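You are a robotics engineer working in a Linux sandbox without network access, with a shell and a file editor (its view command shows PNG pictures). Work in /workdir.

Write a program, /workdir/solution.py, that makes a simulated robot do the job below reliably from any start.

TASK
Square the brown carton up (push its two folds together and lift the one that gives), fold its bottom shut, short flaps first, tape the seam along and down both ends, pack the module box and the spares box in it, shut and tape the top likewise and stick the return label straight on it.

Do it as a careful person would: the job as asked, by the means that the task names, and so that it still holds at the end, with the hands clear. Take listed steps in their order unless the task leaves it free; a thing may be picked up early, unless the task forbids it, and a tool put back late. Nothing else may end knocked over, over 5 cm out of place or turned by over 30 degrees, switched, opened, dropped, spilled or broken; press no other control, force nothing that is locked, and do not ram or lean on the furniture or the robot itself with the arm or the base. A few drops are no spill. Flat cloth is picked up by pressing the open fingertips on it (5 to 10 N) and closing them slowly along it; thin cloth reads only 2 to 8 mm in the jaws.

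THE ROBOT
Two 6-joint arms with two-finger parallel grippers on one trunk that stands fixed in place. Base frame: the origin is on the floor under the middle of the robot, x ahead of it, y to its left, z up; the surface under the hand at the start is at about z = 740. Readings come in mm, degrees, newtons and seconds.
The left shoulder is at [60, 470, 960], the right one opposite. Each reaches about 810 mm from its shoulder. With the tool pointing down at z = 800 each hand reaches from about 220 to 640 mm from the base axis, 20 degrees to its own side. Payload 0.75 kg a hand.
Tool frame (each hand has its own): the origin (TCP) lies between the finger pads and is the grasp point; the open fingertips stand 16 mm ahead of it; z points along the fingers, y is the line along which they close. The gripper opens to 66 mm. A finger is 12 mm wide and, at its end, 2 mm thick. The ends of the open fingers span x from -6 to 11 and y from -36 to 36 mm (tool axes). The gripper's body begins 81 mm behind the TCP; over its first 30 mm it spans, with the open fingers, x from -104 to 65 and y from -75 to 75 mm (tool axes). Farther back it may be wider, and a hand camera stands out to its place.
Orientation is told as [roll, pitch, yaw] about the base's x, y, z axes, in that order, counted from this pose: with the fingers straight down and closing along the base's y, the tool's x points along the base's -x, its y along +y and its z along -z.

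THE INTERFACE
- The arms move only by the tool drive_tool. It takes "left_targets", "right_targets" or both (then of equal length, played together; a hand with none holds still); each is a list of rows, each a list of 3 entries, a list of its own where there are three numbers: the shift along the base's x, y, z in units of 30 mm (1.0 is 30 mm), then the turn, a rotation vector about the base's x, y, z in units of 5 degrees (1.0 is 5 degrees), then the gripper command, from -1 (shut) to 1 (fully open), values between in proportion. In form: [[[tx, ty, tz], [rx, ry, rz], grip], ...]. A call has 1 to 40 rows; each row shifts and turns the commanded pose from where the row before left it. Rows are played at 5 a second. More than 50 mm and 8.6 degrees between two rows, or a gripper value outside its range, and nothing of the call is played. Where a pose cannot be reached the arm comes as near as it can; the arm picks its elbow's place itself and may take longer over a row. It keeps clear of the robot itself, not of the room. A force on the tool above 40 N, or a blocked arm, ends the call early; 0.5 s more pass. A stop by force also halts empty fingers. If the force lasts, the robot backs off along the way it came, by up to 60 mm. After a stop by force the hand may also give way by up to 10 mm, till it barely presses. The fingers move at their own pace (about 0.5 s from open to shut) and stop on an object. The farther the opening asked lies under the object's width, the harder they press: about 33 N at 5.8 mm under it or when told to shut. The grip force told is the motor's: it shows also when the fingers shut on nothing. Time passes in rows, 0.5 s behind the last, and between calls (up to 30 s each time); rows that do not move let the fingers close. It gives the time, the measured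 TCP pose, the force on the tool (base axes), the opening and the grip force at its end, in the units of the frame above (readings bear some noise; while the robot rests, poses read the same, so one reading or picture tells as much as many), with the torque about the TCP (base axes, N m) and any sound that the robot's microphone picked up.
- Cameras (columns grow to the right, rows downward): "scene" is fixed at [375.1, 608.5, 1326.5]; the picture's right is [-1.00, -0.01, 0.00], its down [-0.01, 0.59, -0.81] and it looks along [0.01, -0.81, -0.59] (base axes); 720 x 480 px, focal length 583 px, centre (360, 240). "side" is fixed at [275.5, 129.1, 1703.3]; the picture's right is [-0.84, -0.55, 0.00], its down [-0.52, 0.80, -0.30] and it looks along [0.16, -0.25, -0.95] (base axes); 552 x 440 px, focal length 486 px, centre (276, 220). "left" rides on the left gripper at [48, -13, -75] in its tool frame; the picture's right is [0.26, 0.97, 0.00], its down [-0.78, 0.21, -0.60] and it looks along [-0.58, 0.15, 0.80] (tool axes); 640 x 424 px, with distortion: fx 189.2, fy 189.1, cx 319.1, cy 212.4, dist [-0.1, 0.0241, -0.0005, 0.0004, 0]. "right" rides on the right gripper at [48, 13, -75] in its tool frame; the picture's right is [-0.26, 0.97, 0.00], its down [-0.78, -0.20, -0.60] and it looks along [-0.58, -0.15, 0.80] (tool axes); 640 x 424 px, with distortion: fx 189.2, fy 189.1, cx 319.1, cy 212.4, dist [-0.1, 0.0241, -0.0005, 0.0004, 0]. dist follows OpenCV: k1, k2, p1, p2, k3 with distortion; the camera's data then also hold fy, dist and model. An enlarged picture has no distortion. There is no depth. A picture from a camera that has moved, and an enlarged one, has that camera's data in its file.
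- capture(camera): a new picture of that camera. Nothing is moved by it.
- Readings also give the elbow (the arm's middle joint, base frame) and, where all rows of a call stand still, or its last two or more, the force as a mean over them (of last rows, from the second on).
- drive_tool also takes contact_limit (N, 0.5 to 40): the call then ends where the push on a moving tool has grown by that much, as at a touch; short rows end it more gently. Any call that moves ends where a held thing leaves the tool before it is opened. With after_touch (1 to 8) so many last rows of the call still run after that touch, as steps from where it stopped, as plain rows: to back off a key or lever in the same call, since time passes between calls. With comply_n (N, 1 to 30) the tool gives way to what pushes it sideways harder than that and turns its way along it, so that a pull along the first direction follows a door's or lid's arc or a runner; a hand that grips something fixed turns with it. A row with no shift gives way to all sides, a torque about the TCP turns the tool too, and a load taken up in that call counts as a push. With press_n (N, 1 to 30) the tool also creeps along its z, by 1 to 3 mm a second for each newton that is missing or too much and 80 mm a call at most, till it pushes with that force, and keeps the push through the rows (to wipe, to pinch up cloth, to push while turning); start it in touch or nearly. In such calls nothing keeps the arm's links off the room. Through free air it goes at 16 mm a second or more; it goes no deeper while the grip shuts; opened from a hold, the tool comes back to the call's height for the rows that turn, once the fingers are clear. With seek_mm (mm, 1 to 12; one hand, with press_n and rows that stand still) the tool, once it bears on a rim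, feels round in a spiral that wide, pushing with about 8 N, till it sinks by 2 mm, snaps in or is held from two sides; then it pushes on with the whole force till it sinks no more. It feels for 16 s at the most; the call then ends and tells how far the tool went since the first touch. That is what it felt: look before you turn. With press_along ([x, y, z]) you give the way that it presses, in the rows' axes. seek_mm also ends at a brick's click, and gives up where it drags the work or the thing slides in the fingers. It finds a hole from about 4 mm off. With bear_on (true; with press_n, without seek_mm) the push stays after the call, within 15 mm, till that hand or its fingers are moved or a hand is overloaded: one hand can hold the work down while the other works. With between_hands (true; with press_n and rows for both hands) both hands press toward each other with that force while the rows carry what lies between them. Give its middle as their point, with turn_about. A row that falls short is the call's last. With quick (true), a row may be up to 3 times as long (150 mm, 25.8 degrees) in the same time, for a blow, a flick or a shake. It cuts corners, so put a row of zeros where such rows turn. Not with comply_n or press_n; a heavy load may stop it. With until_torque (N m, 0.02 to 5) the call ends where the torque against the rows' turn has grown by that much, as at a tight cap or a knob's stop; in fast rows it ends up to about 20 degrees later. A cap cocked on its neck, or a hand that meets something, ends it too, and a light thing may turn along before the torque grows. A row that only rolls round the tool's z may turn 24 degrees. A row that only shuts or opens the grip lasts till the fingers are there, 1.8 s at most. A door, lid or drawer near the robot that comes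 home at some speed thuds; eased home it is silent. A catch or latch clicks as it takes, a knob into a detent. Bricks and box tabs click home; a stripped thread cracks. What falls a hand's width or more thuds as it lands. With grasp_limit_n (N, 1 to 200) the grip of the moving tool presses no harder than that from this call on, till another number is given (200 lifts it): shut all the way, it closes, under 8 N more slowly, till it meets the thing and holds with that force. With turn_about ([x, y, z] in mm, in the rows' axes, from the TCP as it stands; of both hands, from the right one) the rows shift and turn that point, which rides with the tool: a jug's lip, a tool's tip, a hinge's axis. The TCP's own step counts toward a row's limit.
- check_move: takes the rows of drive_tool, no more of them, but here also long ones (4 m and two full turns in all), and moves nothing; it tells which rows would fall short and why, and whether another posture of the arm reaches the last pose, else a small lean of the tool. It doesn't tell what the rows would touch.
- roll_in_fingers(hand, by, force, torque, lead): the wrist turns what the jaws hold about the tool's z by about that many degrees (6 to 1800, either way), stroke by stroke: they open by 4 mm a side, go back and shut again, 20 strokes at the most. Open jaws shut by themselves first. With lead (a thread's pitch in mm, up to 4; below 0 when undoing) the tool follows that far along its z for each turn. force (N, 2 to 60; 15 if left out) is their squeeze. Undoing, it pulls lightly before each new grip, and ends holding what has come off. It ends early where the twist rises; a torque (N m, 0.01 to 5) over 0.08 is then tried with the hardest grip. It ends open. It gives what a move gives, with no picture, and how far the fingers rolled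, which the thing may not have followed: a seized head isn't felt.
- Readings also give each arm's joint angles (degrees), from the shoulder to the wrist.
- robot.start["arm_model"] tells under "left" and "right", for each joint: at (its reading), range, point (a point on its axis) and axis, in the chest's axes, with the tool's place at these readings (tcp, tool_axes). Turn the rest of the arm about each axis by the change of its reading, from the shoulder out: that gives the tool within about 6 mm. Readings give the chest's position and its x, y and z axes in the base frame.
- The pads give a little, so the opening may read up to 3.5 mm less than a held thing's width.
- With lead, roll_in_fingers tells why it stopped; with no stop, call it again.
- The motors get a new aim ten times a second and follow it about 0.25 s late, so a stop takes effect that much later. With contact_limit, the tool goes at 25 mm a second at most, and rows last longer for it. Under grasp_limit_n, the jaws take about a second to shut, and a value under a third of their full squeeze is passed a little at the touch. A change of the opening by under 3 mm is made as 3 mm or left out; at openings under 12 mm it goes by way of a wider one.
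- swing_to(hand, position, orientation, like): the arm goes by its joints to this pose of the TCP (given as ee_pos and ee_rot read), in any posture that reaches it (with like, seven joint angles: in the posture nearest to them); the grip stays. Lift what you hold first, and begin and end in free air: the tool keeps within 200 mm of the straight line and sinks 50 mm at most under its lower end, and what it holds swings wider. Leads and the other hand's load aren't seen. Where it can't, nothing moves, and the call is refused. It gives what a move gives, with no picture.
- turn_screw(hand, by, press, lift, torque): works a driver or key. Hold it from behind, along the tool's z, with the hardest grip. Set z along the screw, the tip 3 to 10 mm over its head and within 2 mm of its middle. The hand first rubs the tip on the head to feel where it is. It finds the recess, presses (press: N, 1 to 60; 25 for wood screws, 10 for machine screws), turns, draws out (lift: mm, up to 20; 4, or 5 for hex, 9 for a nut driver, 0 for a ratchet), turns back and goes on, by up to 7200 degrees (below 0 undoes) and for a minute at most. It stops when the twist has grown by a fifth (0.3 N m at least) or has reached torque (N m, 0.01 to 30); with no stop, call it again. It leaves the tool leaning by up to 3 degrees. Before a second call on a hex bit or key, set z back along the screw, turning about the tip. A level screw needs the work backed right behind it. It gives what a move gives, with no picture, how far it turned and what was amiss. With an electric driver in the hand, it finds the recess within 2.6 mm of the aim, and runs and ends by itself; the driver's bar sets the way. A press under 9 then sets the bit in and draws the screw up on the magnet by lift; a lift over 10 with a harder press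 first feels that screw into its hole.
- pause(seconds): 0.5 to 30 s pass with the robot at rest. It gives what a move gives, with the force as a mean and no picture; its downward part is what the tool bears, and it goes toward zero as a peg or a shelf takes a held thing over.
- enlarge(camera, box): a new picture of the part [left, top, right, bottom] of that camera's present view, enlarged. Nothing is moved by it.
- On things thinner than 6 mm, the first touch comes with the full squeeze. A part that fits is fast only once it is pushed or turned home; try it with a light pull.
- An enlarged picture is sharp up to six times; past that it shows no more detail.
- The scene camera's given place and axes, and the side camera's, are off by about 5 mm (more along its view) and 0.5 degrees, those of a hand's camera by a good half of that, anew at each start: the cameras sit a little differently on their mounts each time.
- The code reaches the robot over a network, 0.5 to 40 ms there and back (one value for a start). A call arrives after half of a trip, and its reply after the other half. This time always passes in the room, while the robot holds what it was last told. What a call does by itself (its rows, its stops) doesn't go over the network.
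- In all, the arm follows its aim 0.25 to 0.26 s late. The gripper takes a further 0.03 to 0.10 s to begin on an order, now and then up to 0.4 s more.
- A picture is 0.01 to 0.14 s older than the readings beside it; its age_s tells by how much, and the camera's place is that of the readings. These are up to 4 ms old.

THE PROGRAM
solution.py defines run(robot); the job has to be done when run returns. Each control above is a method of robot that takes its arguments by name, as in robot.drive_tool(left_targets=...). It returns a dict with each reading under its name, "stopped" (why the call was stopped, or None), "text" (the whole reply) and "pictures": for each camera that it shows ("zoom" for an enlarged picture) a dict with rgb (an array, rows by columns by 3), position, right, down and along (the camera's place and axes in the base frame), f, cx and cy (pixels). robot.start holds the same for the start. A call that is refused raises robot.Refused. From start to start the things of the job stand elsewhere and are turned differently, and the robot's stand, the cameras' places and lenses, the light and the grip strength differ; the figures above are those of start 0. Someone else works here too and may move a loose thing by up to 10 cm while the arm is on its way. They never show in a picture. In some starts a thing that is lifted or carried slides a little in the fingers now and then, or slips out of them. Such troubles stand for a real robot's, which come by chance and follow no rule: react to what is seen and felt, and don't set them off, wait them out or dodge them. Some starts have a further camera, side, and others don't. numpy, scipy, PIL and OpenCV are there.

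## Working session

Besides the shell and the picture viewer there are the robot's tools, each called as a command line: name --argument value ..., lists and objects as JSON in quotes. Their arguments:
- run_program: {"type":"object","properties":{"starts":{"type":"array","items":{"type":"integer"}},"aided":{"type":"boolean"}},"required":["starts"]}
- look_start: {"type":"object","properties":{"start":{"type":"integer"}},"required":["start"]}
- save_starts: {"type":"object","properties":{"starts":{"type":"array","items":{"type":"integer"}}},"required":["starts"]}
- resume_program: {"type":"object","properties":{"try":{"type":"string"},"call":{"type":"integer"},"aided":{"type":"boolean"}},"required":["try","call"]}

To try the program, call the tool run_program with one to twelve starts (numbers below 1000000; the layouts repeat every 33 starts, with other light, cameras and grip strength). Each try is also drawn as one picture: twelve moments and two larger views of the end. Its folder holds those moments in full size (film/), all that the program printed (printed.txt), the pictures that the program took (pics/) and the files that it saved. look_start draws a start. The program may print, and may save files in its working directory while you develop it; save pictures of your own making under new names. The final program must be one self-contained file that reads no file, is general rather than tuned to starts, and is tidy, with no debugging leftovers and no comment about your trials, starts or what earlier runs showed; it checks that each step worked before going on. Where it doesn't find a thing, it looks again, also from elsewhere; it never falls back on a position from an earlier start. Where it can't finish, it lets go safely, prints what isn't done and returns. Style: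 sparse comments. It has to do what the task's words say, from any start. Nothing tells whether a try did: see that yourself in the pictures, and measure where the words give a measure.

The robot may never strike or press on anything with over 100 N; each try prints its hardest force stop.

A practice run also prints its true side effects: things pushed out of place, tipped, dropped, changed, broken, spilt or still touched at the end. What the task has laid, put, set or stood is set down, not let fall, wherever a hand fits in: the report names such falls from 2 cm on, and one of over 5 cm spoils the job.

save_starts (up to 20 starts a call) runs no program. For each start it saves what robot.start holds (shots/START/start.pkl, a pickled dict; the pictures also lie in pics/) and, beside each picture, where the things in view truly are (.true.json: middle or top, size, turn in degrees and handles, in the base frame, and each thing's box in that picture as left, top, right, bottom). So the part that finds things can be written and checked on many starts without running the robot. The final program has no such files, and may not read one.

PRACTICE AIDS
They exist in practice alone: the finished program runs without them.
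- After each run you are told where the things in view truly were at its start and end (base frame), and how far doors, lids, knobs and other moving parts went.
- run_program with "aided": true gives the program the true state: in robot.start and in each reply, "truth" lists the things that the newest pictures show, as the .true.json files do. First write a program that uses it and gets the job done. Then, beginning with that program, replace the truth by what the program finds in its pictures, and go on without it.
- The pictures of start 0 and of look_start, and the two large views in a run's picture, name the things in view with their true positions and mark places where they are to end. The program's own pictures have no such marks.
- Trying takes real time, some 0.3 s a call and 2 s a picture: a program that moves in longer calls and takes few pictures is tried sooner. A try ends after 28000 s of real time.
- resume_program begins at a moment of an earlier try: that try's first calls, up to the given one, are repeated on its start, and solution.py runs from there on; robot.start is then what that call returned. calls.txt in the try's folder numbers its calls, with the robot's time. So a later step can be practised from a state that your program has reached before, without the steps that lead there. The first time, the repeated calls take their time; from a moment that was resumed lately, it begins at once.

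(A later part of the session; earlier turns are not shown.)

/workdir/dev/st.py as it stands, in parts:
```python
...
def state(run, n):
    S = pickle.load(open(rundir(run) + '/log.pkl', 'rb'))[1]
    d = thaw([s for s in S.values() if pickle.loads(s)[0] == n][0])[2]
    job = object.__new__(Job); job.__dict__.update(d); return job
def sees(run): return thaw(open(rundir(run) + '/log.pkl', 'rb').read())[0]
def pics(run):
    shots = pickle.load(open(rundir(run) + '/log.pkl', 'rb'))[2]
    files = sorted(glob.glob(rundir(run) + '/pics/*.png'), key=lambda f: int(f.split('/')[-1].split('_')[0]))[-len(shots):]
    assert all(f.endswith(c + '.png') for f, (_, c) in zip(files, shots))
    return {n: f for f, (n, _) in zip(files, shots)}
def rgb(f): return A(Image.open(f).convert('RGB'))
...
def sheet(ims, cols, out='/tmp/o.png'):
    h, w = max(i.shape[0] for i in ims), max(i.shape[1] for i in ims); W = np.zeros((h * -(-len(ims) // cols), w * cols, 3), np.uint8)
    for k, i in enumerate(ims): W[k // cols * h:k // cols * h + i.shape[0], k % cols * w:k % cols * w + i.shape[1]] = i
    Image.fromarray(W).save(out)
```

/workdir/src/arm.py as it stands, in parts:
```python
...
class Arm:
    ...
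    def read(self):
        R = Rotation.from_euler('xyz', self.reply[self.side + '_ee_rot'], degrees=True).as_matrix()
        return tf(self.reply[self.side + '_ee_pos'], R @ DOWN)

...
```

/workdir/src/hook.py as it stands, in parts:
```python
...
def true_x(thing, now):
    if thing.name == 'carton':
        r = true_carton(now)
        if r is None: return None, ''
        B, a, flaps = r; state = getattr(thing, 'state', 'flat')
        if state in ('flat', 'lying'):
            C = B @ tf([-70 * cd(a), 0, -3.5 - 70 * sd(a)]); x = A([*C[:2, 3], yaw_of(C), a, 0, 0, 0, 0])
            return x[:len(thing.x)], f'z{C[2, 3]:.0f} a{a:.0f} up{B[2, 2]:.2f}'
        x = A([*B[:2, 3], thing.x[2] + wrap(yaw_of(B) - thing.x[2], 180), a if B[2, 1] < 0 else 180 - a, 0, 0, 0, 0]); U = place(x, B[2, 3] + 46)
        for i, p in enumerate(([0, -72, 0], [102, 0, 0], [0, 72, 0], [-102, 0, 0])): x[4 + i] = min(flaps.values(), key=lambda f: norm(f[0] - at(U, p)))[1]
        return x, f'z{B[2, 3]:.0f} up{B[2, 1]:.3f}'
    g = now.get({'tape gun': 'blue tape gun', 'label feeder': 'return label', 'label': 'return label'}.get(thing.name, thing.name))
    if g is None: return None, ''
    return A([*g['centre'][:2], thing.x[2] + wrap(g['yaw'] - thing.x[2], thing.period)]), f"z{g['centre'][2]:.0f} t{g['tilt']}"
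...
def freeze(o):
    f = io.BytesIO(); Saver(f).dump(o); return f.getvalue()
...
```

View /tmp/o.png

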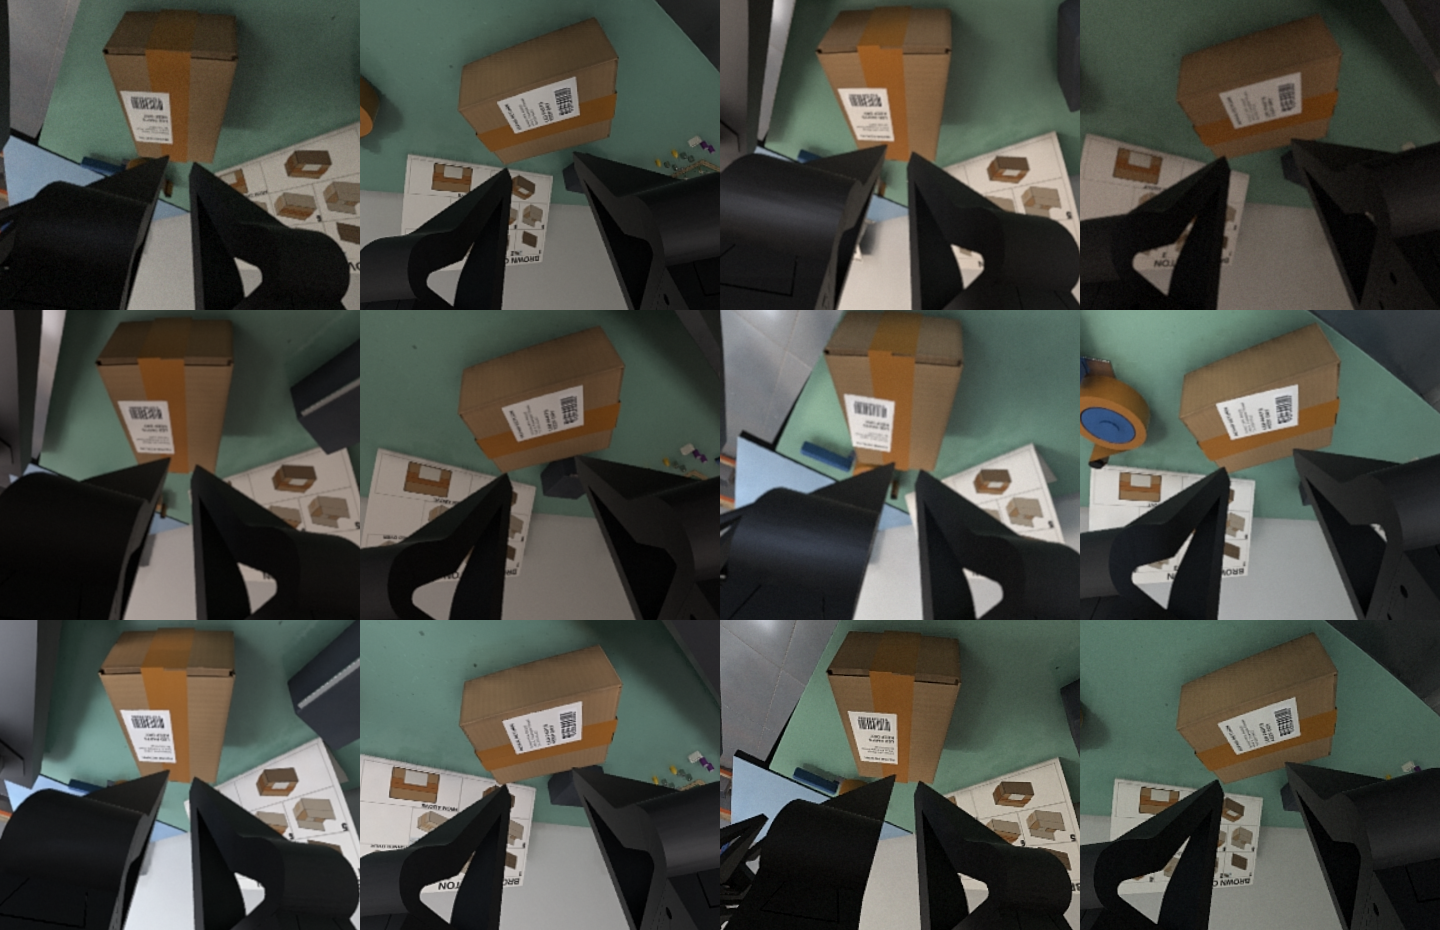

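```bash
cd /workdir; python3 - <<'E'
exec(open('/workdir/dev/st.py').read())
d = 'runs/146_start203/pics/'
print(sorted(glob.glob(d + '*.png'), key=lambda f: int(f.split('/')[-1].split('_')[0]))[-24:])
ims = [rgb(d + f) for f in ('649_left.png', '650_right.png', '651_scene.png', '644_left.png', '645_right.png', '639_left.png')]
sheet(ims, 3)
E
grep -n "class Held" -A25 src/shape.py; grep -n "^def fit" -A75 src/see.py
```

```text
['runs/146_start203/pics/615_left.png', 'runs/146_start203/pics/616_right.png', 'runs/146_start203/pics/617_scene.png', 'runs/146_start203/pics/623_left.png', 'runs/146_start203/pics/624_right.png', 'runs/146_start203/pics/625_scene.png', 'runs/146_start203/pics/631_left.png', 'runs/146_start203/pics/632_right.png', 'runs/146_start203/pics/633_scene.png', 'runs/146_start203/pics/639_left.png', 'runs/146_start203/pics/640_right.png', 'runs/146_start203/pics/641_scene.png', 'runs/146_start203/pics/644_left.png', 'runs/146_start203/pics/645_right.png', 'runs/146_start203/pics/646_scene.png', 'runs/146_start203/pics/649_left.png', 'runs/146_start203/pics/650_right.png', 'runs/146_start203/pics/651_scene.png', 'runs/146_start203/pics/687_left.png', 'runs/146_start203/pics/688_right.png', 'runs/146_start203/pics/689_scene.png', 'runs/146_start203/pics/690_left.png', 'runs/146_start203/pics/691_right.png', 'runs/146_start203/pics/692_scene.png']
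152:class Held(Thing):
153-    """A thing that rides with the tool; `x` is how it has slid in the fingers."""
154-
155-    def __init__(self, thing, hand, in_hand, pitch):
156-        super().__init__(thing.name, thing.period, thing.parts)
157-        self.hand, self.in_hand, self.x, self.sigma = hand, in_hand, A([0, 0, 0, 0, pitch, 0.0]), A([5, 1, 5, 1, 6, 1.0])
158-
159-    def pose(self, x=None): return nudge(self.hand, self.x if x is None else x) @ self.in_hand
160-
161-
162-BODY = cloud(np.vstack([block([0, 0, -94], [36, 146, 32]), block([47.5, 0, -87.5], [35, 60, 45]),
163-                        block([-61, 0, -117.5], [86, 48, 45]), block([0, 0, -170], [60, 60, 120])]), 20)
164-
165-
166-def hand_cloud(way, opening=0.0):
167-    fingers = [[x, s * (opening / 2 + 2 + 0.445 * min(d, 70)), 16 - d] for d in range(0, 90, 14) for s in (-1, 1) for x in (-4 - d / 7, 9 + d / 10)]
168-    return np.vstack([at(T, np.vstack([BODY, fingers])) for T in dense(way, 25, 12)])
169-
170-
171-OUTLINE = hand_cloud([np.eye(4)], 66)
172-
173-
174-def arm_cloud(h, Q, outline=OUTLINE):
175-    """Points on the whole arm at each of these joint angles."""
176-    out = []
177-    for T, P, _ in (chain(h, q) for q in Q):
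91:def fit(views, things, cameras=(), reaches=(16, 10, 6, 4, 3), others=()):
92-    """Move the things, and correct the cameras, till the outlines lie on the edges in the pictures."""
93-    x = np.concatenate([t.x for t in things] + [c.error for c in cameras])
94-    prior = np.concatenate([t.x for t in things] + [0 * c.error for c in cameras])
95-    sigma = np.concatenate([t.sigma for t in [*things, *cameras]])
96-    cuts, free = np.cumsum([len(t.sigma) for t in [*things, *cameras]])[:-1], sigma > 0
97-    kinds = np.concatenate([t.kinds for t in [*things, *others]])
98-    owner = np.concatenate([[i] * len(t.kinds) for i, t in enumerate([*things, *others])])
99-
100-    def scene(values):
101-        x[free] = values
102-        parts = np.split(x, cuts)
103-        errors = dict(zip(cameras, parts[len(things):]))
104-        return (np.concatenate([t.faces(p) for t, p in zip(things, parts)] + [t.faces(t.x) for t in others]),
105-                [v.pose(errors.get(v.camera)) for v in views])
106-
107-    def misses(values):
108-        faces, poses = scene(values)
109-        return np.concatenate([((v.project(on_edges(faces, edge, s), T) - uv) * normal).sum(1)
110-                               for v, T, (edge, s, uv, normal, _) in zip(views, poses, found)])
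111-
112-    now = x[free]
113-    for reach in reaches:
114-        faces, poses = scene(now)
115-        found, absent = [], []
116-        for v, T in zip(views, poses):
117-            edge, s, uv, normal = outline(v, T, faces, kinds)
118-            off, score, plain = find_edges(v, uv, normal, kinds[edge // 4], reach) if len(uv) else (s, s, s > 0)
119-            absent += list(owner[edge // 4][plain & (score <= 0.25)])
120-            keep = (score > 0.25) & (owner[edge // 4] < len(things))
121-            found.append([a[keep] for a in (edge, s, uv + off[:, None] * normal, normal, score)])
122-        score = np.concatenate([f[4] for f in found])
123-        r, J = jacobian(misses, now)
124-        step = 0 * now
125-        for c in np.geomspace(reach, max(0.8, reach / 6), 8):
126-            weight = score / (1 + ((r + J @ step) / c)**2)**2 / max(1.5, reach / 3)**2
127-            H = (J.T * weight) @ J + np.diag(sigma[free]**-2.0)
128-            step = -np.linalg.solve(H, (J.T * weight) @ r + (now - prior[free]) / sigma[free]**2)
129-        now = now + step
130-    x[free] = now
131-    good = owner[np.concatenate([f[0] for f in found]) // 4][np.abs(r + J @ step) < 2]
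132-    for i, (thing, part) in enumerate(zip(things, np.split(x, cuts))):
133-        thing.x, thing.support = part, int((good == i).sum())
134-        thing.match = thing.support / (thing.support + absent.count(i) + 5)
135-    for camera, part in zip(cameras, np.split(x, cuts)[len(things):]):
136-        camera.error = part
137-
138-
139-def align(views, things):
140-    """A first correction of the cameras, from where each picture by itself shows the things."""
141-    cameras = list(dict.fromkeys(v.camera for v in views))
142-    seen = []
143-    for v in views:
144-        for i, thing in enumerate(things):
145-            x, share = spot([v], thing)
146-            if share > 0.72:
147-                X = at(place(x), [*thing.stencil[0][1].mean(0), thing.level])
148-                seen.append((v, i, v.project(X), X))
149-    start = A([np.median([X for _, k, _, X in seen if k == i] or [np.zeros(3)], axis=0) for i in range(len(things))])
150-    sigma = np.concatenate([np.tile([60, 60, 1], len(things))] + [c.sigma + 1e-6 for c in cameras])
151-
152-    def misses(u):
153-        x = u * sigma
154-        errors, places = dict(zip(cameras, x[start.size:].reshape(len(cameras), -1))), start + x[:start.size].reshape(-1, 3)
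155-        return np.concatenate([(v.project(places[i], v.pose(errors[v.camera])) - uv) * 150 / v.f for v, i, uv, _ in seen])
156-
157-    if len(seen) < 8:
158-        return
159-    u = np.zeros(len(sigma))
160-    for c in (30, 20, 10, 6, 4, 4):
161-        r, J = jacobian(misses, u)
162-        weight = np.repeat(1 / (1 + (norm(r.reshape(-1, 2)) / c)**2)**2, 2) / 4
163-        u -= np.linalg.solve((J.T * weight) @ J + np.eye(len(u)), (J.T * weight) @ r + u)
164-    for camera, error in zip(cameras, (u * sigma)[start.size:].reshape(len(cameras), -1)):
165-        camera.error = error
166-
```

View /tmp/o.png

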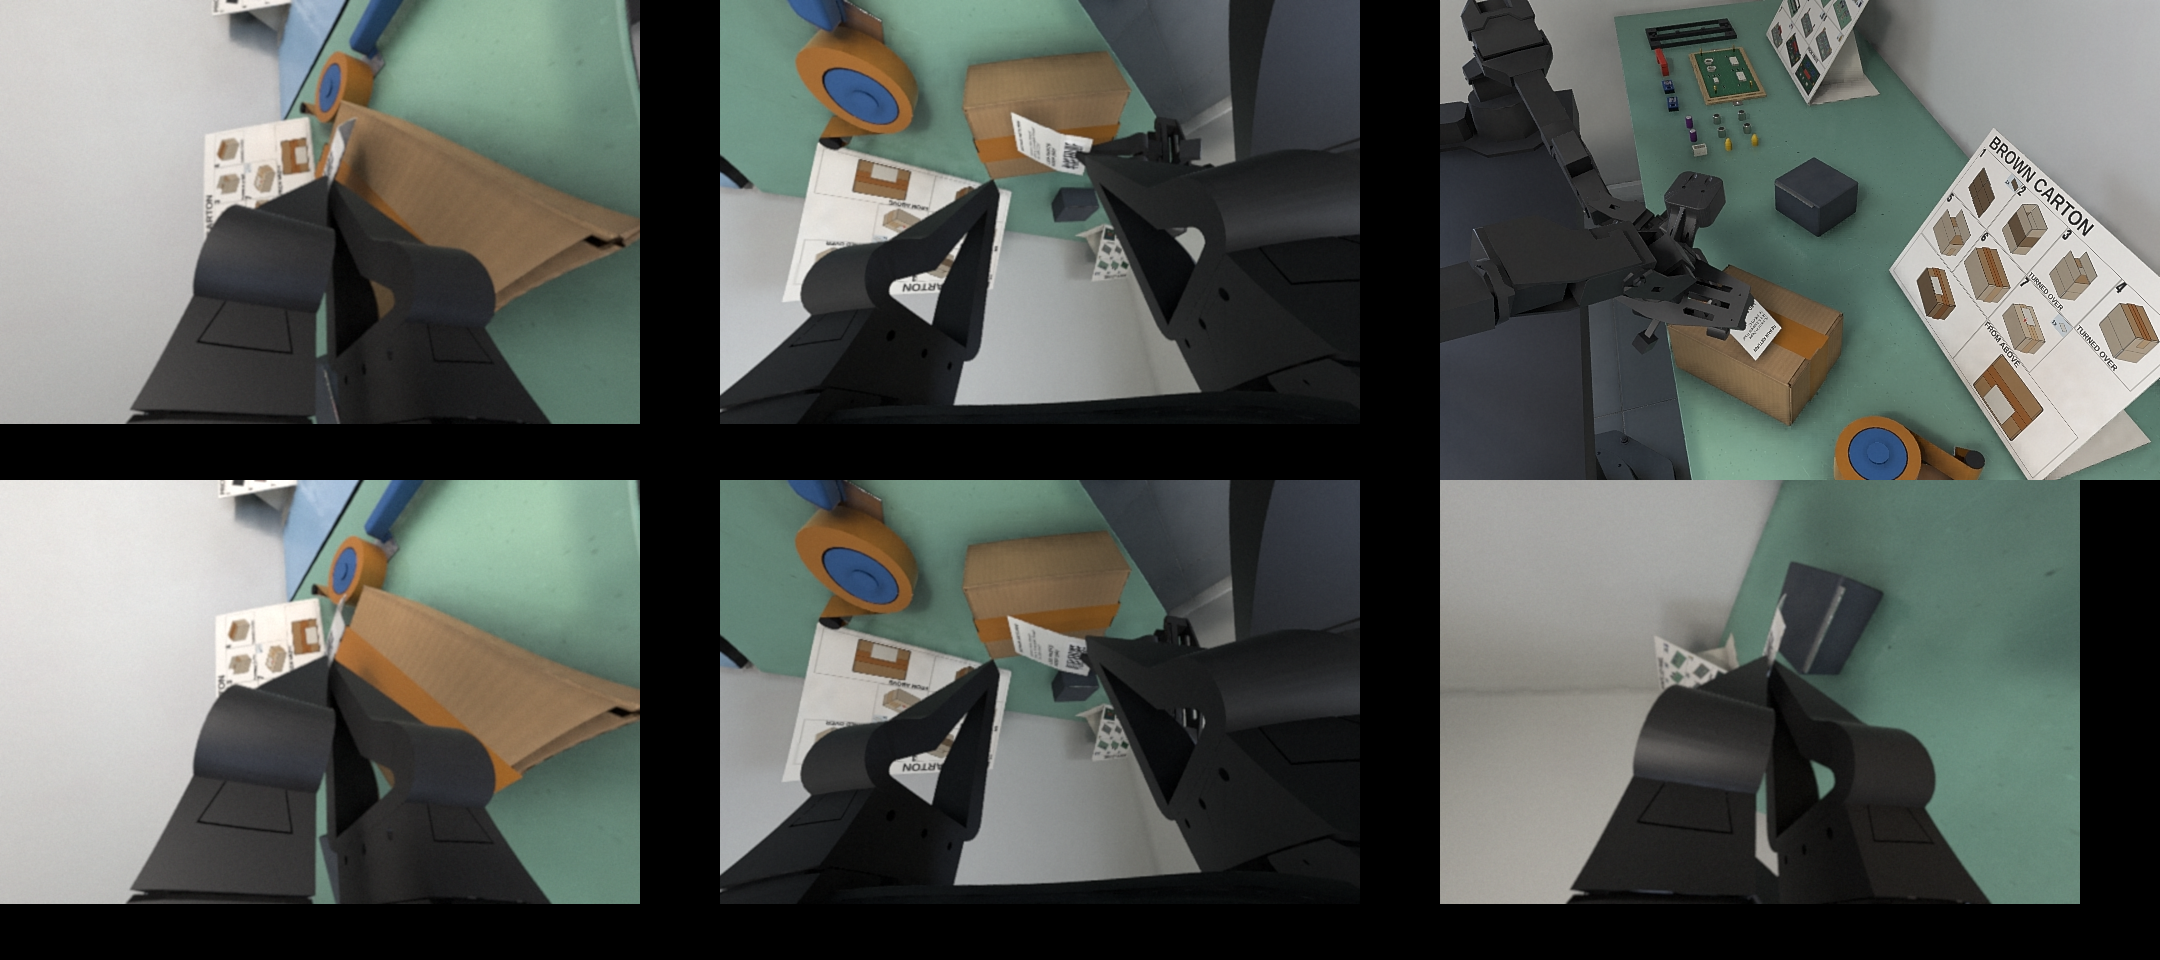

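```bash
cd /workdir; for d in runs/1[234]*; do if [ -f $d/log.txt ] && grep -q "HELD label" $d/log.txt; then echo "$(basename $d) $(grep 'HELD label' $d/log.txt | tail -1 | cut -d' ' -f4-) || $(grep 'SEE label \|SEE carton' $d/log.txt | grep -v feeder | tail -2 | sed 's/.*SEE //; s/ m[01].*err/ e/; s/ z.*//' | tr '\n' ' ')"; fi; done | cut -c1-220
```

```text
122_start22 m0.60 [1.9 0.7 -0.3] [-1.4 1.6 0.1] err [-5 1 0] yaw 1 tilt 30 vs 31 || carton upright [377 -164 -46 90 90 90 90 90] e [-6 0 -0 1 -0 0 -0 0] label [349 -188 -138] e [-5 -0 -0] 
122_start47 m0.56 [3.5 -0.3 -1 ] [0.6 -0.7 0.2] err [-1 3 1] yaw 0 tilt 32 vs 33 || carton upright [407 -172 -46 90 90 90 90 90] e [-3 1 -0 1 -0 0 -0 0] label [385 -198 -135] e [-4 0 -0] 
122_start48 m0.34 [-0 0 0] [0 0 0] err [4 -4 4] yaw -1 tilt 32 vs 34 || carton upright [372 -145 -46 90 90 90 90 90] e [3 -1 -0 2 -0 0 -0 0] label [347 -166 -134] e [3 -2 0] 
122_start53 m0.47 [0 0 0] [0 0 0] err [-4 -2 0] yaw -0 tilt 32 vs 32 || carton upright [366 -169 -47 90 90 90 90 90] e [-4 1 -0 2 -0 0 -0 0] label [341 -190 -137] e [-4 1 -0] 
126_start23 m0.58 [2.5 -0.5 -1.5] [1 -0.2 0.2] err [0 0 -0] yaw -0 tilt 33 vs 32 || carton upright [410 -166 -48 90 90 90 90 90] e [-1 -2 0 0 -0 0 -0 0] label [382 -189 -138] e [-2 -3 -0] 
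126_start26 m0.50 [0 0 0] [0 0 0] err [-0 2 1] yaw -0 tilt 32 vs 31 || carton upright [430 -170 -48 90 90 90 90 90] e [-1 2 -1 1 -0 0 -0 0] label [405 -192 -138] e [-1 2 1] 
126_start29 m0.43 [0 0 0] [0 0 0] err [-2 -3 1] yaw -1 tilt 32 vs 33 || carton upright [360 -158 -49 90 90 90 90 90] e [-2 -2 -0 2 -0 0 -0 0] label [335 -178 -139] e [-1 -2 0] 
126_start30 m0.33 [0 0 0] [0 0 0] err [-2 -4 -0] yaw -0 tilt 32 vs 34 || carton upright [402 -170 -47 90 90 90 90 90] e [-4 -1 -0 2 -0 0 -0 0] label [377 -183 -137] e [-4 1 0] 
126_start31 m0.58 [-1.2 -1.1 -0.3] [-1.4 -0.8 -0.6] err [1 4 -2] yaw 2 tilt 33 vs 32 || carton upright [425 -168 -47 90 90 90 90 90] e [-1 2 0 2 -0 0 -0 0] label [399 -188 -138] e [-1 2 0] 
126_start32 m0.47 [0 0 0] [0 0 0] err [-3 2 -0] yaw 0 tilt 32 vs 30 || carton upright [410 -171 -47 90 90 90 90 90] e [-4 1 -1 1 -0 0 -0 0] label [384 -191 -138] e [-5 0 0] 
127_start33 m0.56 [-0.2 0.7 0.4] [-0.7 0.6 0.2] err [4 -4 2] yaw 0 tilt 31 vs 31 || carton upright [418 -171 -46 90 90 90 90 90] e [3 -3 -0 0 -0 0 -0 0] label [391 -193 -136] e [2 -3 -0] 
127_start34 m0.45 [0 0 0] [0 0 0] err [2 -2 -1] yaw 0 tilt 32 vs 34 || carton upright [429 -174 -48 90 90 90 90 90] e [-1 -1 -0 2 -0 0 -0 0] label [403 -193 -138] e [-0 -1 0] 
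127_start35 m0.52 [3.8 0.1 -1.6] [-0.1 -0.5 0.1] err [-2 1 -0] yaw 0 tilt 32 vs 33 || carton upright [406 -166 -49 90 90 90 90 90] e [-4 -0 0 0 -0 0 -0 0] label [379 -189 -139] e [-4 0 -0] 
127_start36 m0.55 [0.3 -0.1 -1.2] [0.6 -0.4 0 ] err [1 2 1] yaw -0 tilt 32 vs 30 || carton upright [374 -173 -47 90 90 90 90 90] e [0 -0 -0 1 -0 0 -0 0] label [346 -197 -136] e [-1 -1 -0] 
127_start81 m0.48 [-0 0 0] [0 0 0] err [6 -5 4] yaw -2 tilt 32 vs 33 || carton upright [378 -142 -47 90 90 90 90 90] e [3 -2 -0 2 -0 0 -0 0] label [351 -162 -135] e [4 -3 -1] 
127_start83 m0.70 [3.3 0.8 -2.1] [0.7 -3.3 -1.2] err [-1 2 -1] yaw 4 tilt 32 vs 32 || carton upright [410 -88 -47 90 90 90 90 90] e [-1 1 -0 0 -0 0 -0 0] label [385 -107 -140] e [-2 2 0] 
127_start84 m0.46 [-0 0 0] [0 0 0] err [2 -0 2] yaw -0 tilt 32 vs 32 || carton upright [377 -172 -46 90 90 90 90 90] e [2 -0 0 2 -0 0 -0 0] label [351 -194 -134] e [1 -1 -0] 
131_start38 m0.68 [1.4 -0.6 -1.3] [0.1 -2.7 -0.4] err [4 -1 1] yaw 3 tilt 32 vs 30 || carton upright [422 -174 -48 90 90 90 90 90] e [4 -2 -0 1 -0 0 -0 0] label [396 -193 -141] e [3 -2 -0] 
131_start41 m0.51 [1.1 0.4 3.6] [0.1 -0.8 0.7] err [4 -6 -3] yaw 2 tilt 31 vs 30 || carton upright [425 -168 -47 90 90 90 90 90] e [0 -4 0 1 -0 0 -0 0] label [393 -183 -139] e [-1 -3 -0] 
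131_start49 m0.44 [0 0 0] [0 0 0] err [-4 0 1] yaw 1 tilt 32 vs 32 || carton upright [377 -174 -48 90 90 90 90 90] e [-3 0 -0 1 -0 0 -0 0] label [356 -192 -138] e [-3 1 -0] 
131_start52 m0.44 [0 0 0] [0 0 0] err [-6 -5 1] yaw -1 tilt 32 vs 32 || carton upright [414 -169 -48 90 90 90 90 90] e [-4 -1 -0 1 -0 0 -0 0] label [389 -187 -138] e [-5 -1 -1] 
131_start57 m0.54 [2 -0.2 -0.7] [0.8 -1.2 0 ] err [-0 -4 1] yaw -1 tilt 33 vs 35 || carton upright [375 -175 -46 90 90 90 90 90] e [-1 -5 -0 1 -0 0 -0 0] label [349 -197 -136] e [-2 -6 -1] 
131_start69 m0.38 [0 0 0] [0 0 0] err [7 -2 2] yaw -0 tilt 32 vs 35 || carton upright [376 -168 -47 90 90 90 90 90] e [4 1 0 1 -0 0 -0 0] label [350 -185 -138] e [3 -0 0] 
132_start44 m0.32 [0 0 0] [0 0 0] err [-3 -2 1] yaw 0 tilt 32 vs 31 || carton upright [378 -170 -45 90 90 90 90 90] e [-4 -1 -0 2 -0 0 -0 0] label [354 -191 -135] e [-4 -1 -0] 
133_start51 m0.58 [-1.9 0.2 1.4] [-0.8 -0 0.3] err [3 -2 3] yaw 0 tilt 31 vs 31 || carton upright [371 -168 -49 90 90 90 90 90] e [1 -2 -0 2 -0 0 -0 0] label [344 -188 -139] e [1 -2 0] 
133_start60 m0.43 [0 0 0] [0 0 0] err [-1 1 -1] yaw 0 tilt 32 vs 32 || carton upright [375 -166 -49 90 90 90 90 90] e [-2 4 -0 2 -0 0 -0 0] label [350 -179 -139] e [-1 5 0] 
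133_start61 m0.49 [0 0 0] [0 0 0] err [2 2 -1] yaw 0 tilt 32 vs 31 || carton upright [374 -170 -50 90 90 90 90 90] e [-0 1 -1 2 -0 0 -0 0] label [343 -192 -140] e [-0 1 -0] 
133_start72 m0.50 [0 0 0] [0 0 0] err [3 -2 0] yaw 0 tilt 32 vs 33 || carton upright [373 -172 -47 90 90 90 90 90] e [5 -1 0 1 -0 0 -0 0] label [348 -192 -137] e [4 0 -0] 
133_start77 m0.51 [2.1 -0.2 -1.2] [-0.3 0.5 -0.2] err [-3 -1 2] yaw 0 tilt 31 vs 31 || carton upright [365 -169 -46 90 90 90 90 90] e [-5 -0 0 2 -0 0 -0 0] label [343 -191 -136] e [-4 -0 -0] 
139_start143 m0.40 [0 0 0] [0 0 0] err [-0 -1 2] yaw -0 tilt 32 vs 31 || carton upright [377 -165 -44 90 90 90 90 90] e [-1 2 0 1 -0 0 -0 0] label [353 -186 -134] e [-0 1 -0] 
139_start144 m0.46 [0 0 0] [0 0 0] err [7 -1 3] yaw 0 tilt 32 vs 35 || carton upright [429 -164 -47 90 90 90 90 90] e [5 1 0 2 -0 0 -0 0] label [403 -184 -137] e [4 -0 -0] 
139_start151 m0.41 [0 0 0] [0 0 0] err [-1 -2 0] yaw -0 tilt 32 vs 31 || carton upright [416 -169 -47 90 90 90 90 90] e [-2 -0 0 1 -0 0 -0 0] label [391 -190 -137] e [-2 0 0] 
139_start156 m0.44 [0 0 0] [0 0 0] err [-4 -6 0] yaw -0 tilt 32 vs 33 || carton upright [378 -169 -47 90 90 90 90 90] e [-2 -4 -1 1 -0 0 -0 0] label [357 -186 -137] e [-2 -4 -1] 
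139_start157 m0.52 [0.1 -0.3 -0.9] [0.1 2.8 0 ] err [3 5 0] yaw 0 tilt 32 vs 32 || carton upright [377 -123 -47 90 90 90 90 90] e [3 2 -0 1 -0 0 -0 0] label [346 -146 -138] e [2 3 -0] 
139_start160 m0.46 [0 0 0] [0 0 0] err [1 -0 1] yaw 1 tilt 32 vs 35 || carton upright [379 -167 -47 90 90 90 90 90] e [-1 -0 -1 2 -0 0 -0 0] label [351 -187 -138] e [-2 -0 0] 
142_start140 m0.71 [-1.5 0.5 -2.6] [-0.1 0.7 -0.5] err [1 -2 -0] yaw 1 tilt 32 vs 33 || carton upright [421 -171 -47 90 90 90 90 90] e [1 -4 -0 1 -0 0 -0 0] label [393 -195 -138] e [0 -4 -0] 
142_start145 m0.31 [0 0 0] [0 0 0] err [-7 -7 3] yaw -0 tilt 32 vs 36 || carton upright [376 -167 -47 90 90 90 90 90] e [-3 -4 -0 2 -0 0 -0 0] label [356 -185 -137] e [-4 -5 -0] 
142_start147 m0.35 [-0 0 0] [0 0 0] err [4 -6 5] yaw -3 tilt 32 vs 35 || carton upright [379 -149 -47 90 90 90 90 90] e [4 -3 -0 0 -0 0 -0 0] label [353 -169 -133] e [3 -2 0] 
142_start150 m0.48 [0 0 0] [0 0 0] err [4 -5 1] yaw -0 tilt 32 vs 31 || carton upright [377 -160 -46 90 90 90 90 90] e [3 -2 -0 1 -0 0 -0 0] label [351 -183 -136] e [3 -3 -0] 
142_start160 m0.50 [0 0 0] [0 0 0] err [2 -1 1] yaw -0 tilt 32 vs 35 || carton upright [382 -169 -48 90 90 90 90 90] e [-1 0 -1 1 -0 0 -0 0] label [354 -190 -138] e [-1 0 -0] 
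```

```bash
cd /workdir; sed -n 1,90p src/see.py; sed -n 1,68p src/shape.py; grep -n "def nudge" -A4 src/*.py; sed -n 1,90p src/view.py
```

```text
# ---------------------------------------------------------------- finding things

CELL = 5.0
GRID = np.dstack(np.meshgrid(np.arange(100, 801, CELL), np.arange(-800, 701, CELL), indexing='ij'))


def level(z): return np.dstack([GRID, np.full(GRID.shape[:2], z)])


def cells(image, P):
    """The values of a map of the bench at these points."""
    i = np.clip(np.rint((P[..., :2] - GRID[0, 0]) / CELL), 0, A(GRID.shape[:2]) - 1).astype(int)
    return image[i[..., 0], i[..., 1]]


def spot(views, thing, near=None, within=150):
    """Match a thing's stencil with what the views show from above; returns its place and the share that matched."""
    shown = sum(v.shows(level(BENCH + thing.level)) for v in views)
    known = np.max([TINTED, colours('white')] + [c for c, _ in thing.stencil], axis=0)
    plan = shown / np.maximum(shown @ known, 0.7 + 0.1 * len(views))[..., None]
    maps = [(plan @ c).astype(np.float32) for c, _ in thing.stencil]
    likely = cv2.blur(maps[0], (21, 21))[::2, ::2] * (1 if near is None else norm(GRID[::2, ::2] - near[:2]) < within)
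    P = GRID[::2, ::2][likely >= max(0.3 * likely.max(), 0.01)]
    best = A([0.0, 0, 0]), 0.0
    for yaw in np.arange(-180, thing.period - 180, 7.5) if len(P) else ():
        shares = [cells(m, P[:, None] + points @ rz(yaw)[:2, :2].T).mean(1) for m, (_, points) in zip(maps, thing.stencil)]
        share = np.prod(shares, axis=0)**(1 / len(maps))
        if share.max() > best[1]:
            best = A([*P[share.argmax()], yaw]), share.max()
    return best


def first_hit(faces, eye, rays):
    """The nearest face that each ray meets (-1 for none), and how far along the ray."""
    n = np.cross(faces[:, 2] - faces[:, 0], faces[:, 3] - faces[:, 1])
    slope = rays @ n.T
    t = ((faces[:, 0] - eye) * n).sum(1) / np.where(np.abs(slope) < 1e-9, 1e-9, slope)
    hit = t > 0
    for i in range(4):
        m = np.cross(n, faces[:, (i + 1) % 4] - faces[:, i])
        hit &= ((eye - faces[:, i]) * m).sum(1) + t * (rays @ m.T) >= 0
    t = np.where(hit, t, np.inf)
    return np.where(hit.any(1), t.argmin(1), -1), t.min(1)


def on_edges(faces, edge, s):
    a, b = faces.reshape(-1, 3)[edge], np.roll(faces, -1, 1).reshape(-1, 3)[edge]
    return a + s[:, None] * (b - a)


def outline(view, T, faces, kinds):
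    """Points where a face borders on another surface: edge, place along it, pixel and outward normal."""
    eye, side = T[:3, 3], (np.roll(faces, -1, 1) - faces).reshape(-1, 3)
    count = np.minimum(norm(side) * view.f[0] / np.maximum(norm(faces.reshape(-1, 3) + side / 2 - eye), 60) / 6 + 0.7, 30).astype(int)
    edge = np.repeat(np.arange(len(side)), count)
    s = (np.arange(len(edge)) - np.repeat(np.cumsum(count) - count, count) + 0.5) / np.repeat(count, count)
    X = on_edges(faces, edge, s)
    uv = view.project(X, T)
    keep = ((X - eye) @ T[:3, 2] > 0.45 * norm(X - eye)) & (uv > 5).all(1) & (uv < A(view.rgb.shape[1::-1]) - 6).all(1)
    edge, s, X, uv = edge[keep], s[keep], X[keep], uv[keep]
    out = np.cross(side[edge], X - eye)
    out *= (0.02 / np.maximum(norm(out), 1e-9) * np.sign(((X - faces.mean(1)[edge // 4]) * out).sum(1)))[:, None]
    inner, outer = (first_hit(faces, eye, X - eye + k * out)[0] for k in (-1, 1))
    keep = (inner == edge // 4) & ((outer < 0) | (kinds[outer] != kinds[inner])) & INSIDE[kinds[inner]].any(1)
    along = view.project(X + 0.01 * side[edge], T) - uv
    normal = along[:, ::-1] * [1, -1] / np.maximum(norm(along), 1e-9)[:, None]
    normal *= np.sign(((view.project(X + out, T) - uv) * normal).sum(1))[:, None]
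    return edge[keep], s[keep], uv[keep], normal[keep]


def find_edges(view, uv, normal, kinds, reach, w=3):
    """How far along each normal the edge lies in the picture, how clear it is, and whether the place is in plain view."""
    t = np.arange(-reach - w, reach + w + 1.0)
    P, side = uv[:, None] + t[:, None] * normal[:, None], normal[:, None, ::-1] * [1, -1]
    line = sum(sample(view.image(), P + k * side) for k in (-1, 0, 1)) / 3
    own, other = (np.einsum('ijk,ik->ij', line[..., :-3], m[kinds]) for m in (INSIDE, OUTSIDE))
    n = len(t) - 2 * w
    score = sum(own[:, k:k + n] for k in range(w)) * sum(other[:, w + 1 + k:w + 1 + k + n] for k in range(w)) / w**2
    t, step = t[w:-w], norm(line[:, w + 1:w + 1 + n, -3:] - line[:, w - 1:w - 1 + n, -3:])**2
    best = (score * np.exp(-0.2 * (t / reach)**2)).argmax(1)
    step *= np.abs(np.arange(n) - best[:, None]) <= 2
    return (step * t).sum(1) / np.maximum(step.sum(1), 1e-6), score[np.arange(len(uv)), best], (own + other).mean(1) > 0.7


def jacobian(f, x):
    r = f(x)
    return r, np.column_stack([(f(x + 0.01 * e) - r) / 0.01 for e in np.eye(len(x))])



# ---------------------------------------------------------------- shapes

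CUBE = A([[x, y, z] for x in (-1, 1) for y in (-1, 1) for z in (-1, 1)], float)[
    [[0, 1, 3, 2], [4, 6, 7, 5], [0, 4, 5, 1], [2, 3, 7, 6], [0, 2, 6, 4], [1, 5, 7, 3]]]
TINTED = colours(*COLOURS[:7])
SURFACES = {'card': (colours('card', 'tape'), TINTED - colours('card', 'tape')),
            'pink': (colours('pink'), TINTED - colours('pink')),
            'green': (colours('green'), TINTED - colours('green')),
            'blue': (colours('blue'), TINTED - colours('blue', 'pale')),
            'tape': (colours('tape'), TINTED - colours('tape')),
            'dark': (colours('dark'), colours('bench')),
            'white': (colours('white', 'grey'), colours('dark', 'bench', 'card', 'tape')),
            'other': (colours(), colours())}
INSIDE, OUTSIDE = A(list(SURFACES.values())).transpose(1, 0, 2)


def block(centre, size): return CUBE * A(size) / 2 + centre


def drum(centre, radius, z0, z1, n=20):
    a = np.arange(n + 1) * 360 / n
    low, high = (np.column_stack([centre[0] + radius * cd(a), centre[1] + radius * sd(a), 0 * a + z]) for z in (z0, z1))
    return A([[low[i], low[i + 1], high[i + 1], high[i]] for i in range(n)] +
             [[[*centre[:2], z1], *high[i:i + 3]] for i in range(0, n, 2)])


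def rims(faces, gap):
    """Points along the edges of these faces."""
    ends = zip(faces.reshape(-1, 3), np.roll(faces, -1, 1).reshape(-1, 3))
    return np.vstack([np.linspace(a, b, int(norm(b - a) / gap) + 1, endpoint=False) for a, b in ends])


def cloud(faces, gap): return np.unique(rims(faces, gap).round(), axis=0)


def circle(centre, radius):
    a = np.arange(0, 360, 18)
    return np.column_stack([cd(a), sd(a)]) * radius + centre


def border(centre, size):
    corners = A([[-1, -1], [1, -1], [1, 1], [-1, 1], [-1, -1]]) * A(size) / 2 + centre
    return np.vstack([np.linspace(a, b, int(norm(b - a) * 16 / sum(size)) + 2, endpoint=False) for a, b in zip(corners, corners[1:])])


class Thing:
    """A thing on the bench at `x` (x, y, yaw). `parts` are its faces, `stencil` is how it looks from above."""

    def __init__(self, name, period, parts, stencil=(), level=17.0):
        self.name, self.period, self.parts, self.stencil, self.level = name, period, parts, stencil, level
        self.x, self.sigma = None, A([15.0, 15, 8])
        self.kinds = np.concatenate([[list(SURFACES).index(kind)] * len(faces) for kind, faces in parts])
        self.local = np.concatenate([faces for _, faces in parts])

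    def pose(self, x=None): return place(self.x if x is None else x)
    def faces(self, x): return at(self.pose(x), self.local)


def box(name, colour, size):
    size = A(size, float)
    thing = Thing(name, 180, [(colour, block([0, 0, size[2] / 2], size))],
                  [(colours(colour), border(0, size[:2] - 3)), (colours(colour, 'white', 'grey'), border(0, size[:2] - 30)),
                   (SURFACES[colour][1], border(0, size[:2] + 40))], size[2] * 0.7)
    thing.size = size
    return thing


src/base.py:50:def nudge(T, x): return T @ tf(x[:3], rv(x[3:6]))
src/base.py-51-def place(x, z=BENCH): return tf([x[0], x[1], z], rz(x[2]))
src/base.py-52-def yaw_of(T): return np.degrees(np.arctan2(T[1, 0], T[0, 0]))
src/base.py-53-def turn_between(T0, T1): return vr(T1[:3, :3] @ T0[:3, :3].T)
src/base.py-54-

# ---------------------------------------------------------------- pictures

HUES = {'card': (0.23, 0.33), 'bench': (-0.25, 0.13), 'green': (-0.62, 0.40), 'tape': (0.42, 0.78),
        'pink': (0.42, -0.06), 'blue': (-0.45, -0.36), 'pale': (-0.17, -0.15), 'grey': (0.0, 0.02)}
COLOURS = [*HUES, 'dark', 'white']


def colours(*names): return A([c in names for c in COLOURS], np.float32)


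def chroma(rgb):
    x = np.log(rgb + 4.0)
    return x[..., :2] - x[..., 1:]


def sample(image, uv):
    uv = uv.astype(np.float32)
    parts = [cv2.remap(image[..., i:i + 4], uv, None, cv2.INTER_LINEAR) for i in range(0, image.shape[2], 4)]
    return np.dstack(parts)


class Camera:
    """`error` holds what is amiss in the joints that carry the camera, in the arm's foot and in the mount."""

    def __init__(self, name):
        self.name, self.error, self.gain = name, np.zeros(18), np.ones(3, np.float32)
        self.sigma = A([1, 0.7, 1, 3, 2.5, 4, 4, 2.5, 2.5, 0.25, 0.25, 0, 2, 2, 4, 0.3, 0.3, 0.3] if name in HANDS else
                       [0] * 12 + [3, 3, 7, 0.4, 0.4, 0.4])

    def balance(self, pictures):
        """Set the colours and the brightness by the bench."""
        rgb = np.concatenate([cv2.blur(p, (5, 5))[::4, ::4].reshape(-1, 3) for p in pictures]).astype(np.float32)
        rgb = rgb[rgb[:, 1] > 45]
        hue = HUES['bench']
        for reach in (0.2, 0.15, 0.1, 0.07):
            near = norm(chroma(rgb) - hue) < reach
            if near.sum() < 200:
                return
            hue = np.median(chroma(rgb[near]), axis=0)
        red, blue = np.exp((HUES['bench'] - hue) * [1, -1])
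        self.gain = A([red, 1, blue], np.float32) * 115 / np.median(rgb[near, 1]).astype(np.float32)


class View:
    """A picture, and where it was taken from."""

    def __init__(self, picture, camera, q=None, read=np.eye(4)):
        self.camera, self.q, self.rgb, self.sorted = camera, q, picture['rgb'], None
        self.f, self.c = A([picture['f'], picture.get('fy', picture['f'])]), A([picture['cx'], picture['cy']])
        self.dist = A(picture.get('dist', np.zeros(5)), float)
        R = Rotation.from_matrix(np.column_stack([picture[k] for k in ('right', 'down', 'along')])).as_matrix()
        self.mount = inv(read) @ tf(picture['position'], R)

    def hand(self, error=None):
        error = self.camera.error if error is None else error
        return np.eye(4) if self.q is None else foot(self.camera.name, error) @ fk(self.camera.name, self.q + error[:6])

    def pose(self, error=None):
        error = self.camera.error if error is None else error
        return self.hand(error) @ nudge(self.mount, error[12:])

    def project(self, X, T=None):
        T = self.pose() if T is None else T
        d = (np.asarray(X, float) - T[:3, 3]) @ T[:3, :3]
        x = d[..., :2] / np.maximum(d[..., 2:], 1e-3)
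        k1, k2, p1, p2, k3 = self.dist
        r2, a, b = np.minimum((x**2).sum(-1, keepdims=True), 9.0), x[..., :1], x[..., 1:]
        skew = np.concatenate([2 * p1 * a * b + p2 * (r2 + 2 * a * a), p1 * (r2 + 2 * b * b) + 2 * p2 * a * b], -1)
        return (x * (1 + r2 * (k1 + r2 * (k2 + r2 * k3))) + skew * (r2 < 9)) * self.f + self.c

    def image(self):
        """For each pixel, its share in each of COLOURS, and then its red, green and blue."""
        if self.sorted is None:
            rgb = cv2.GaussianBlur(self.rgb * self.camera.gain, (0, 0), 0.6)
            top, hue = rgb.max(-1, keepdims=True), chroma(rgb)
            fade = np.clip(top / (top + 12) / 0.89, 0.3, 1)
            d = np.dstack([((hue - fade * A(c, np.float32))**2).sum(-1) for c in HUES.values()])
            p = np.exp((d.min(-1, keepdims=True) - d) / 0.01)
            black = np.clip((46 - top) / 12, 0, 1)
            p = (1 - black) * p / p.sum(-1, keepdims=True) + black * np.eye(len(HUES))[-1]
            dark, white = np.clip((85 - top) / 20, 0, 1), np.clip((top - 120) / 25, 0, 1)
            pale, grey = p[..., -2:-1], p[..., -1:]
            self.sorted = np.dstack([p[..., :-2], pale * (1 - dark), grey * (1 - dark - white), (pale + grey) * dark,
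                                     grey * white, rgb]).astype(np.float32)
        return self.sorted

    def shows(self, X):
        """The colours seen at a grid of points."""
        return sample(self.image()[..., :-3], np.clip(self.project(X), -9, 9999))
```

```bash
cd /workdir; cat > /tmp/lab0.py <<'E'
exec(open('/workdir/dev/st.py').read())
import re, os
data = []
for d in sorted(glob.glob('/workdir/runs/1[234]*')):
    if not os.path.exists(d + '/log.txt'): continue
    log = open(d + '/log.txt').read()
    m = re.findall(r'\[(\d+)\] HELD label', log); s = re.findall(r'\[(\d+)\] STEP 10', log)
    if not m or not s: continue
    run = d.split('/')[-1]; n = int(m[-1])
    try:
        j = state(run, int(s[-1])); e = [e for e in sees(run) if e['n'] < n and e['thing'].name == 'carton'][-1]; P = pics(run)
    except Exception as x: print(run, 'skip', repr(x)[:80]); continue
    t = e['now'].get('return label')
    if not t or n - e['n'] > 8: print(run, 'no truth', n, e['n']); continue
    e['thing'].x = e['got']
    data.append(dict(run=run, hold=j.hold, views=e['views'], files=[P[v.n] for v in e['views']], others=[e['thing'], *e['others']], true=t))
open('/tmp/lab.pkl', 'wb').write(freeze(data)); print(len(data), [d['hold'] for d in data])
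E
python3 /tmp/lab0.py
```

```text
40 [(0, -90), (0, -90), (10, -90), (0, -90), (0, -90), (0, -90), (0, -90), (0, -90), (0, 90), (0, -90), (0, -90), (0, -90), (0, -90), (0, -90), (10, -90), (0, 90), (10, -90), (0, 90), (-10, 90), (0, -90), (0, -90), (0, -90), (0, -90), (0, -90), (0, -90), (0, -90), (0, -90), (0, -90), (0, -90), (0, -90), (0, -90), (0, -90), (0, -90), (20, -90), (0, -90), (-10, 90), (0, -90), (10, -90), (0, -90), (0, -90)]
```

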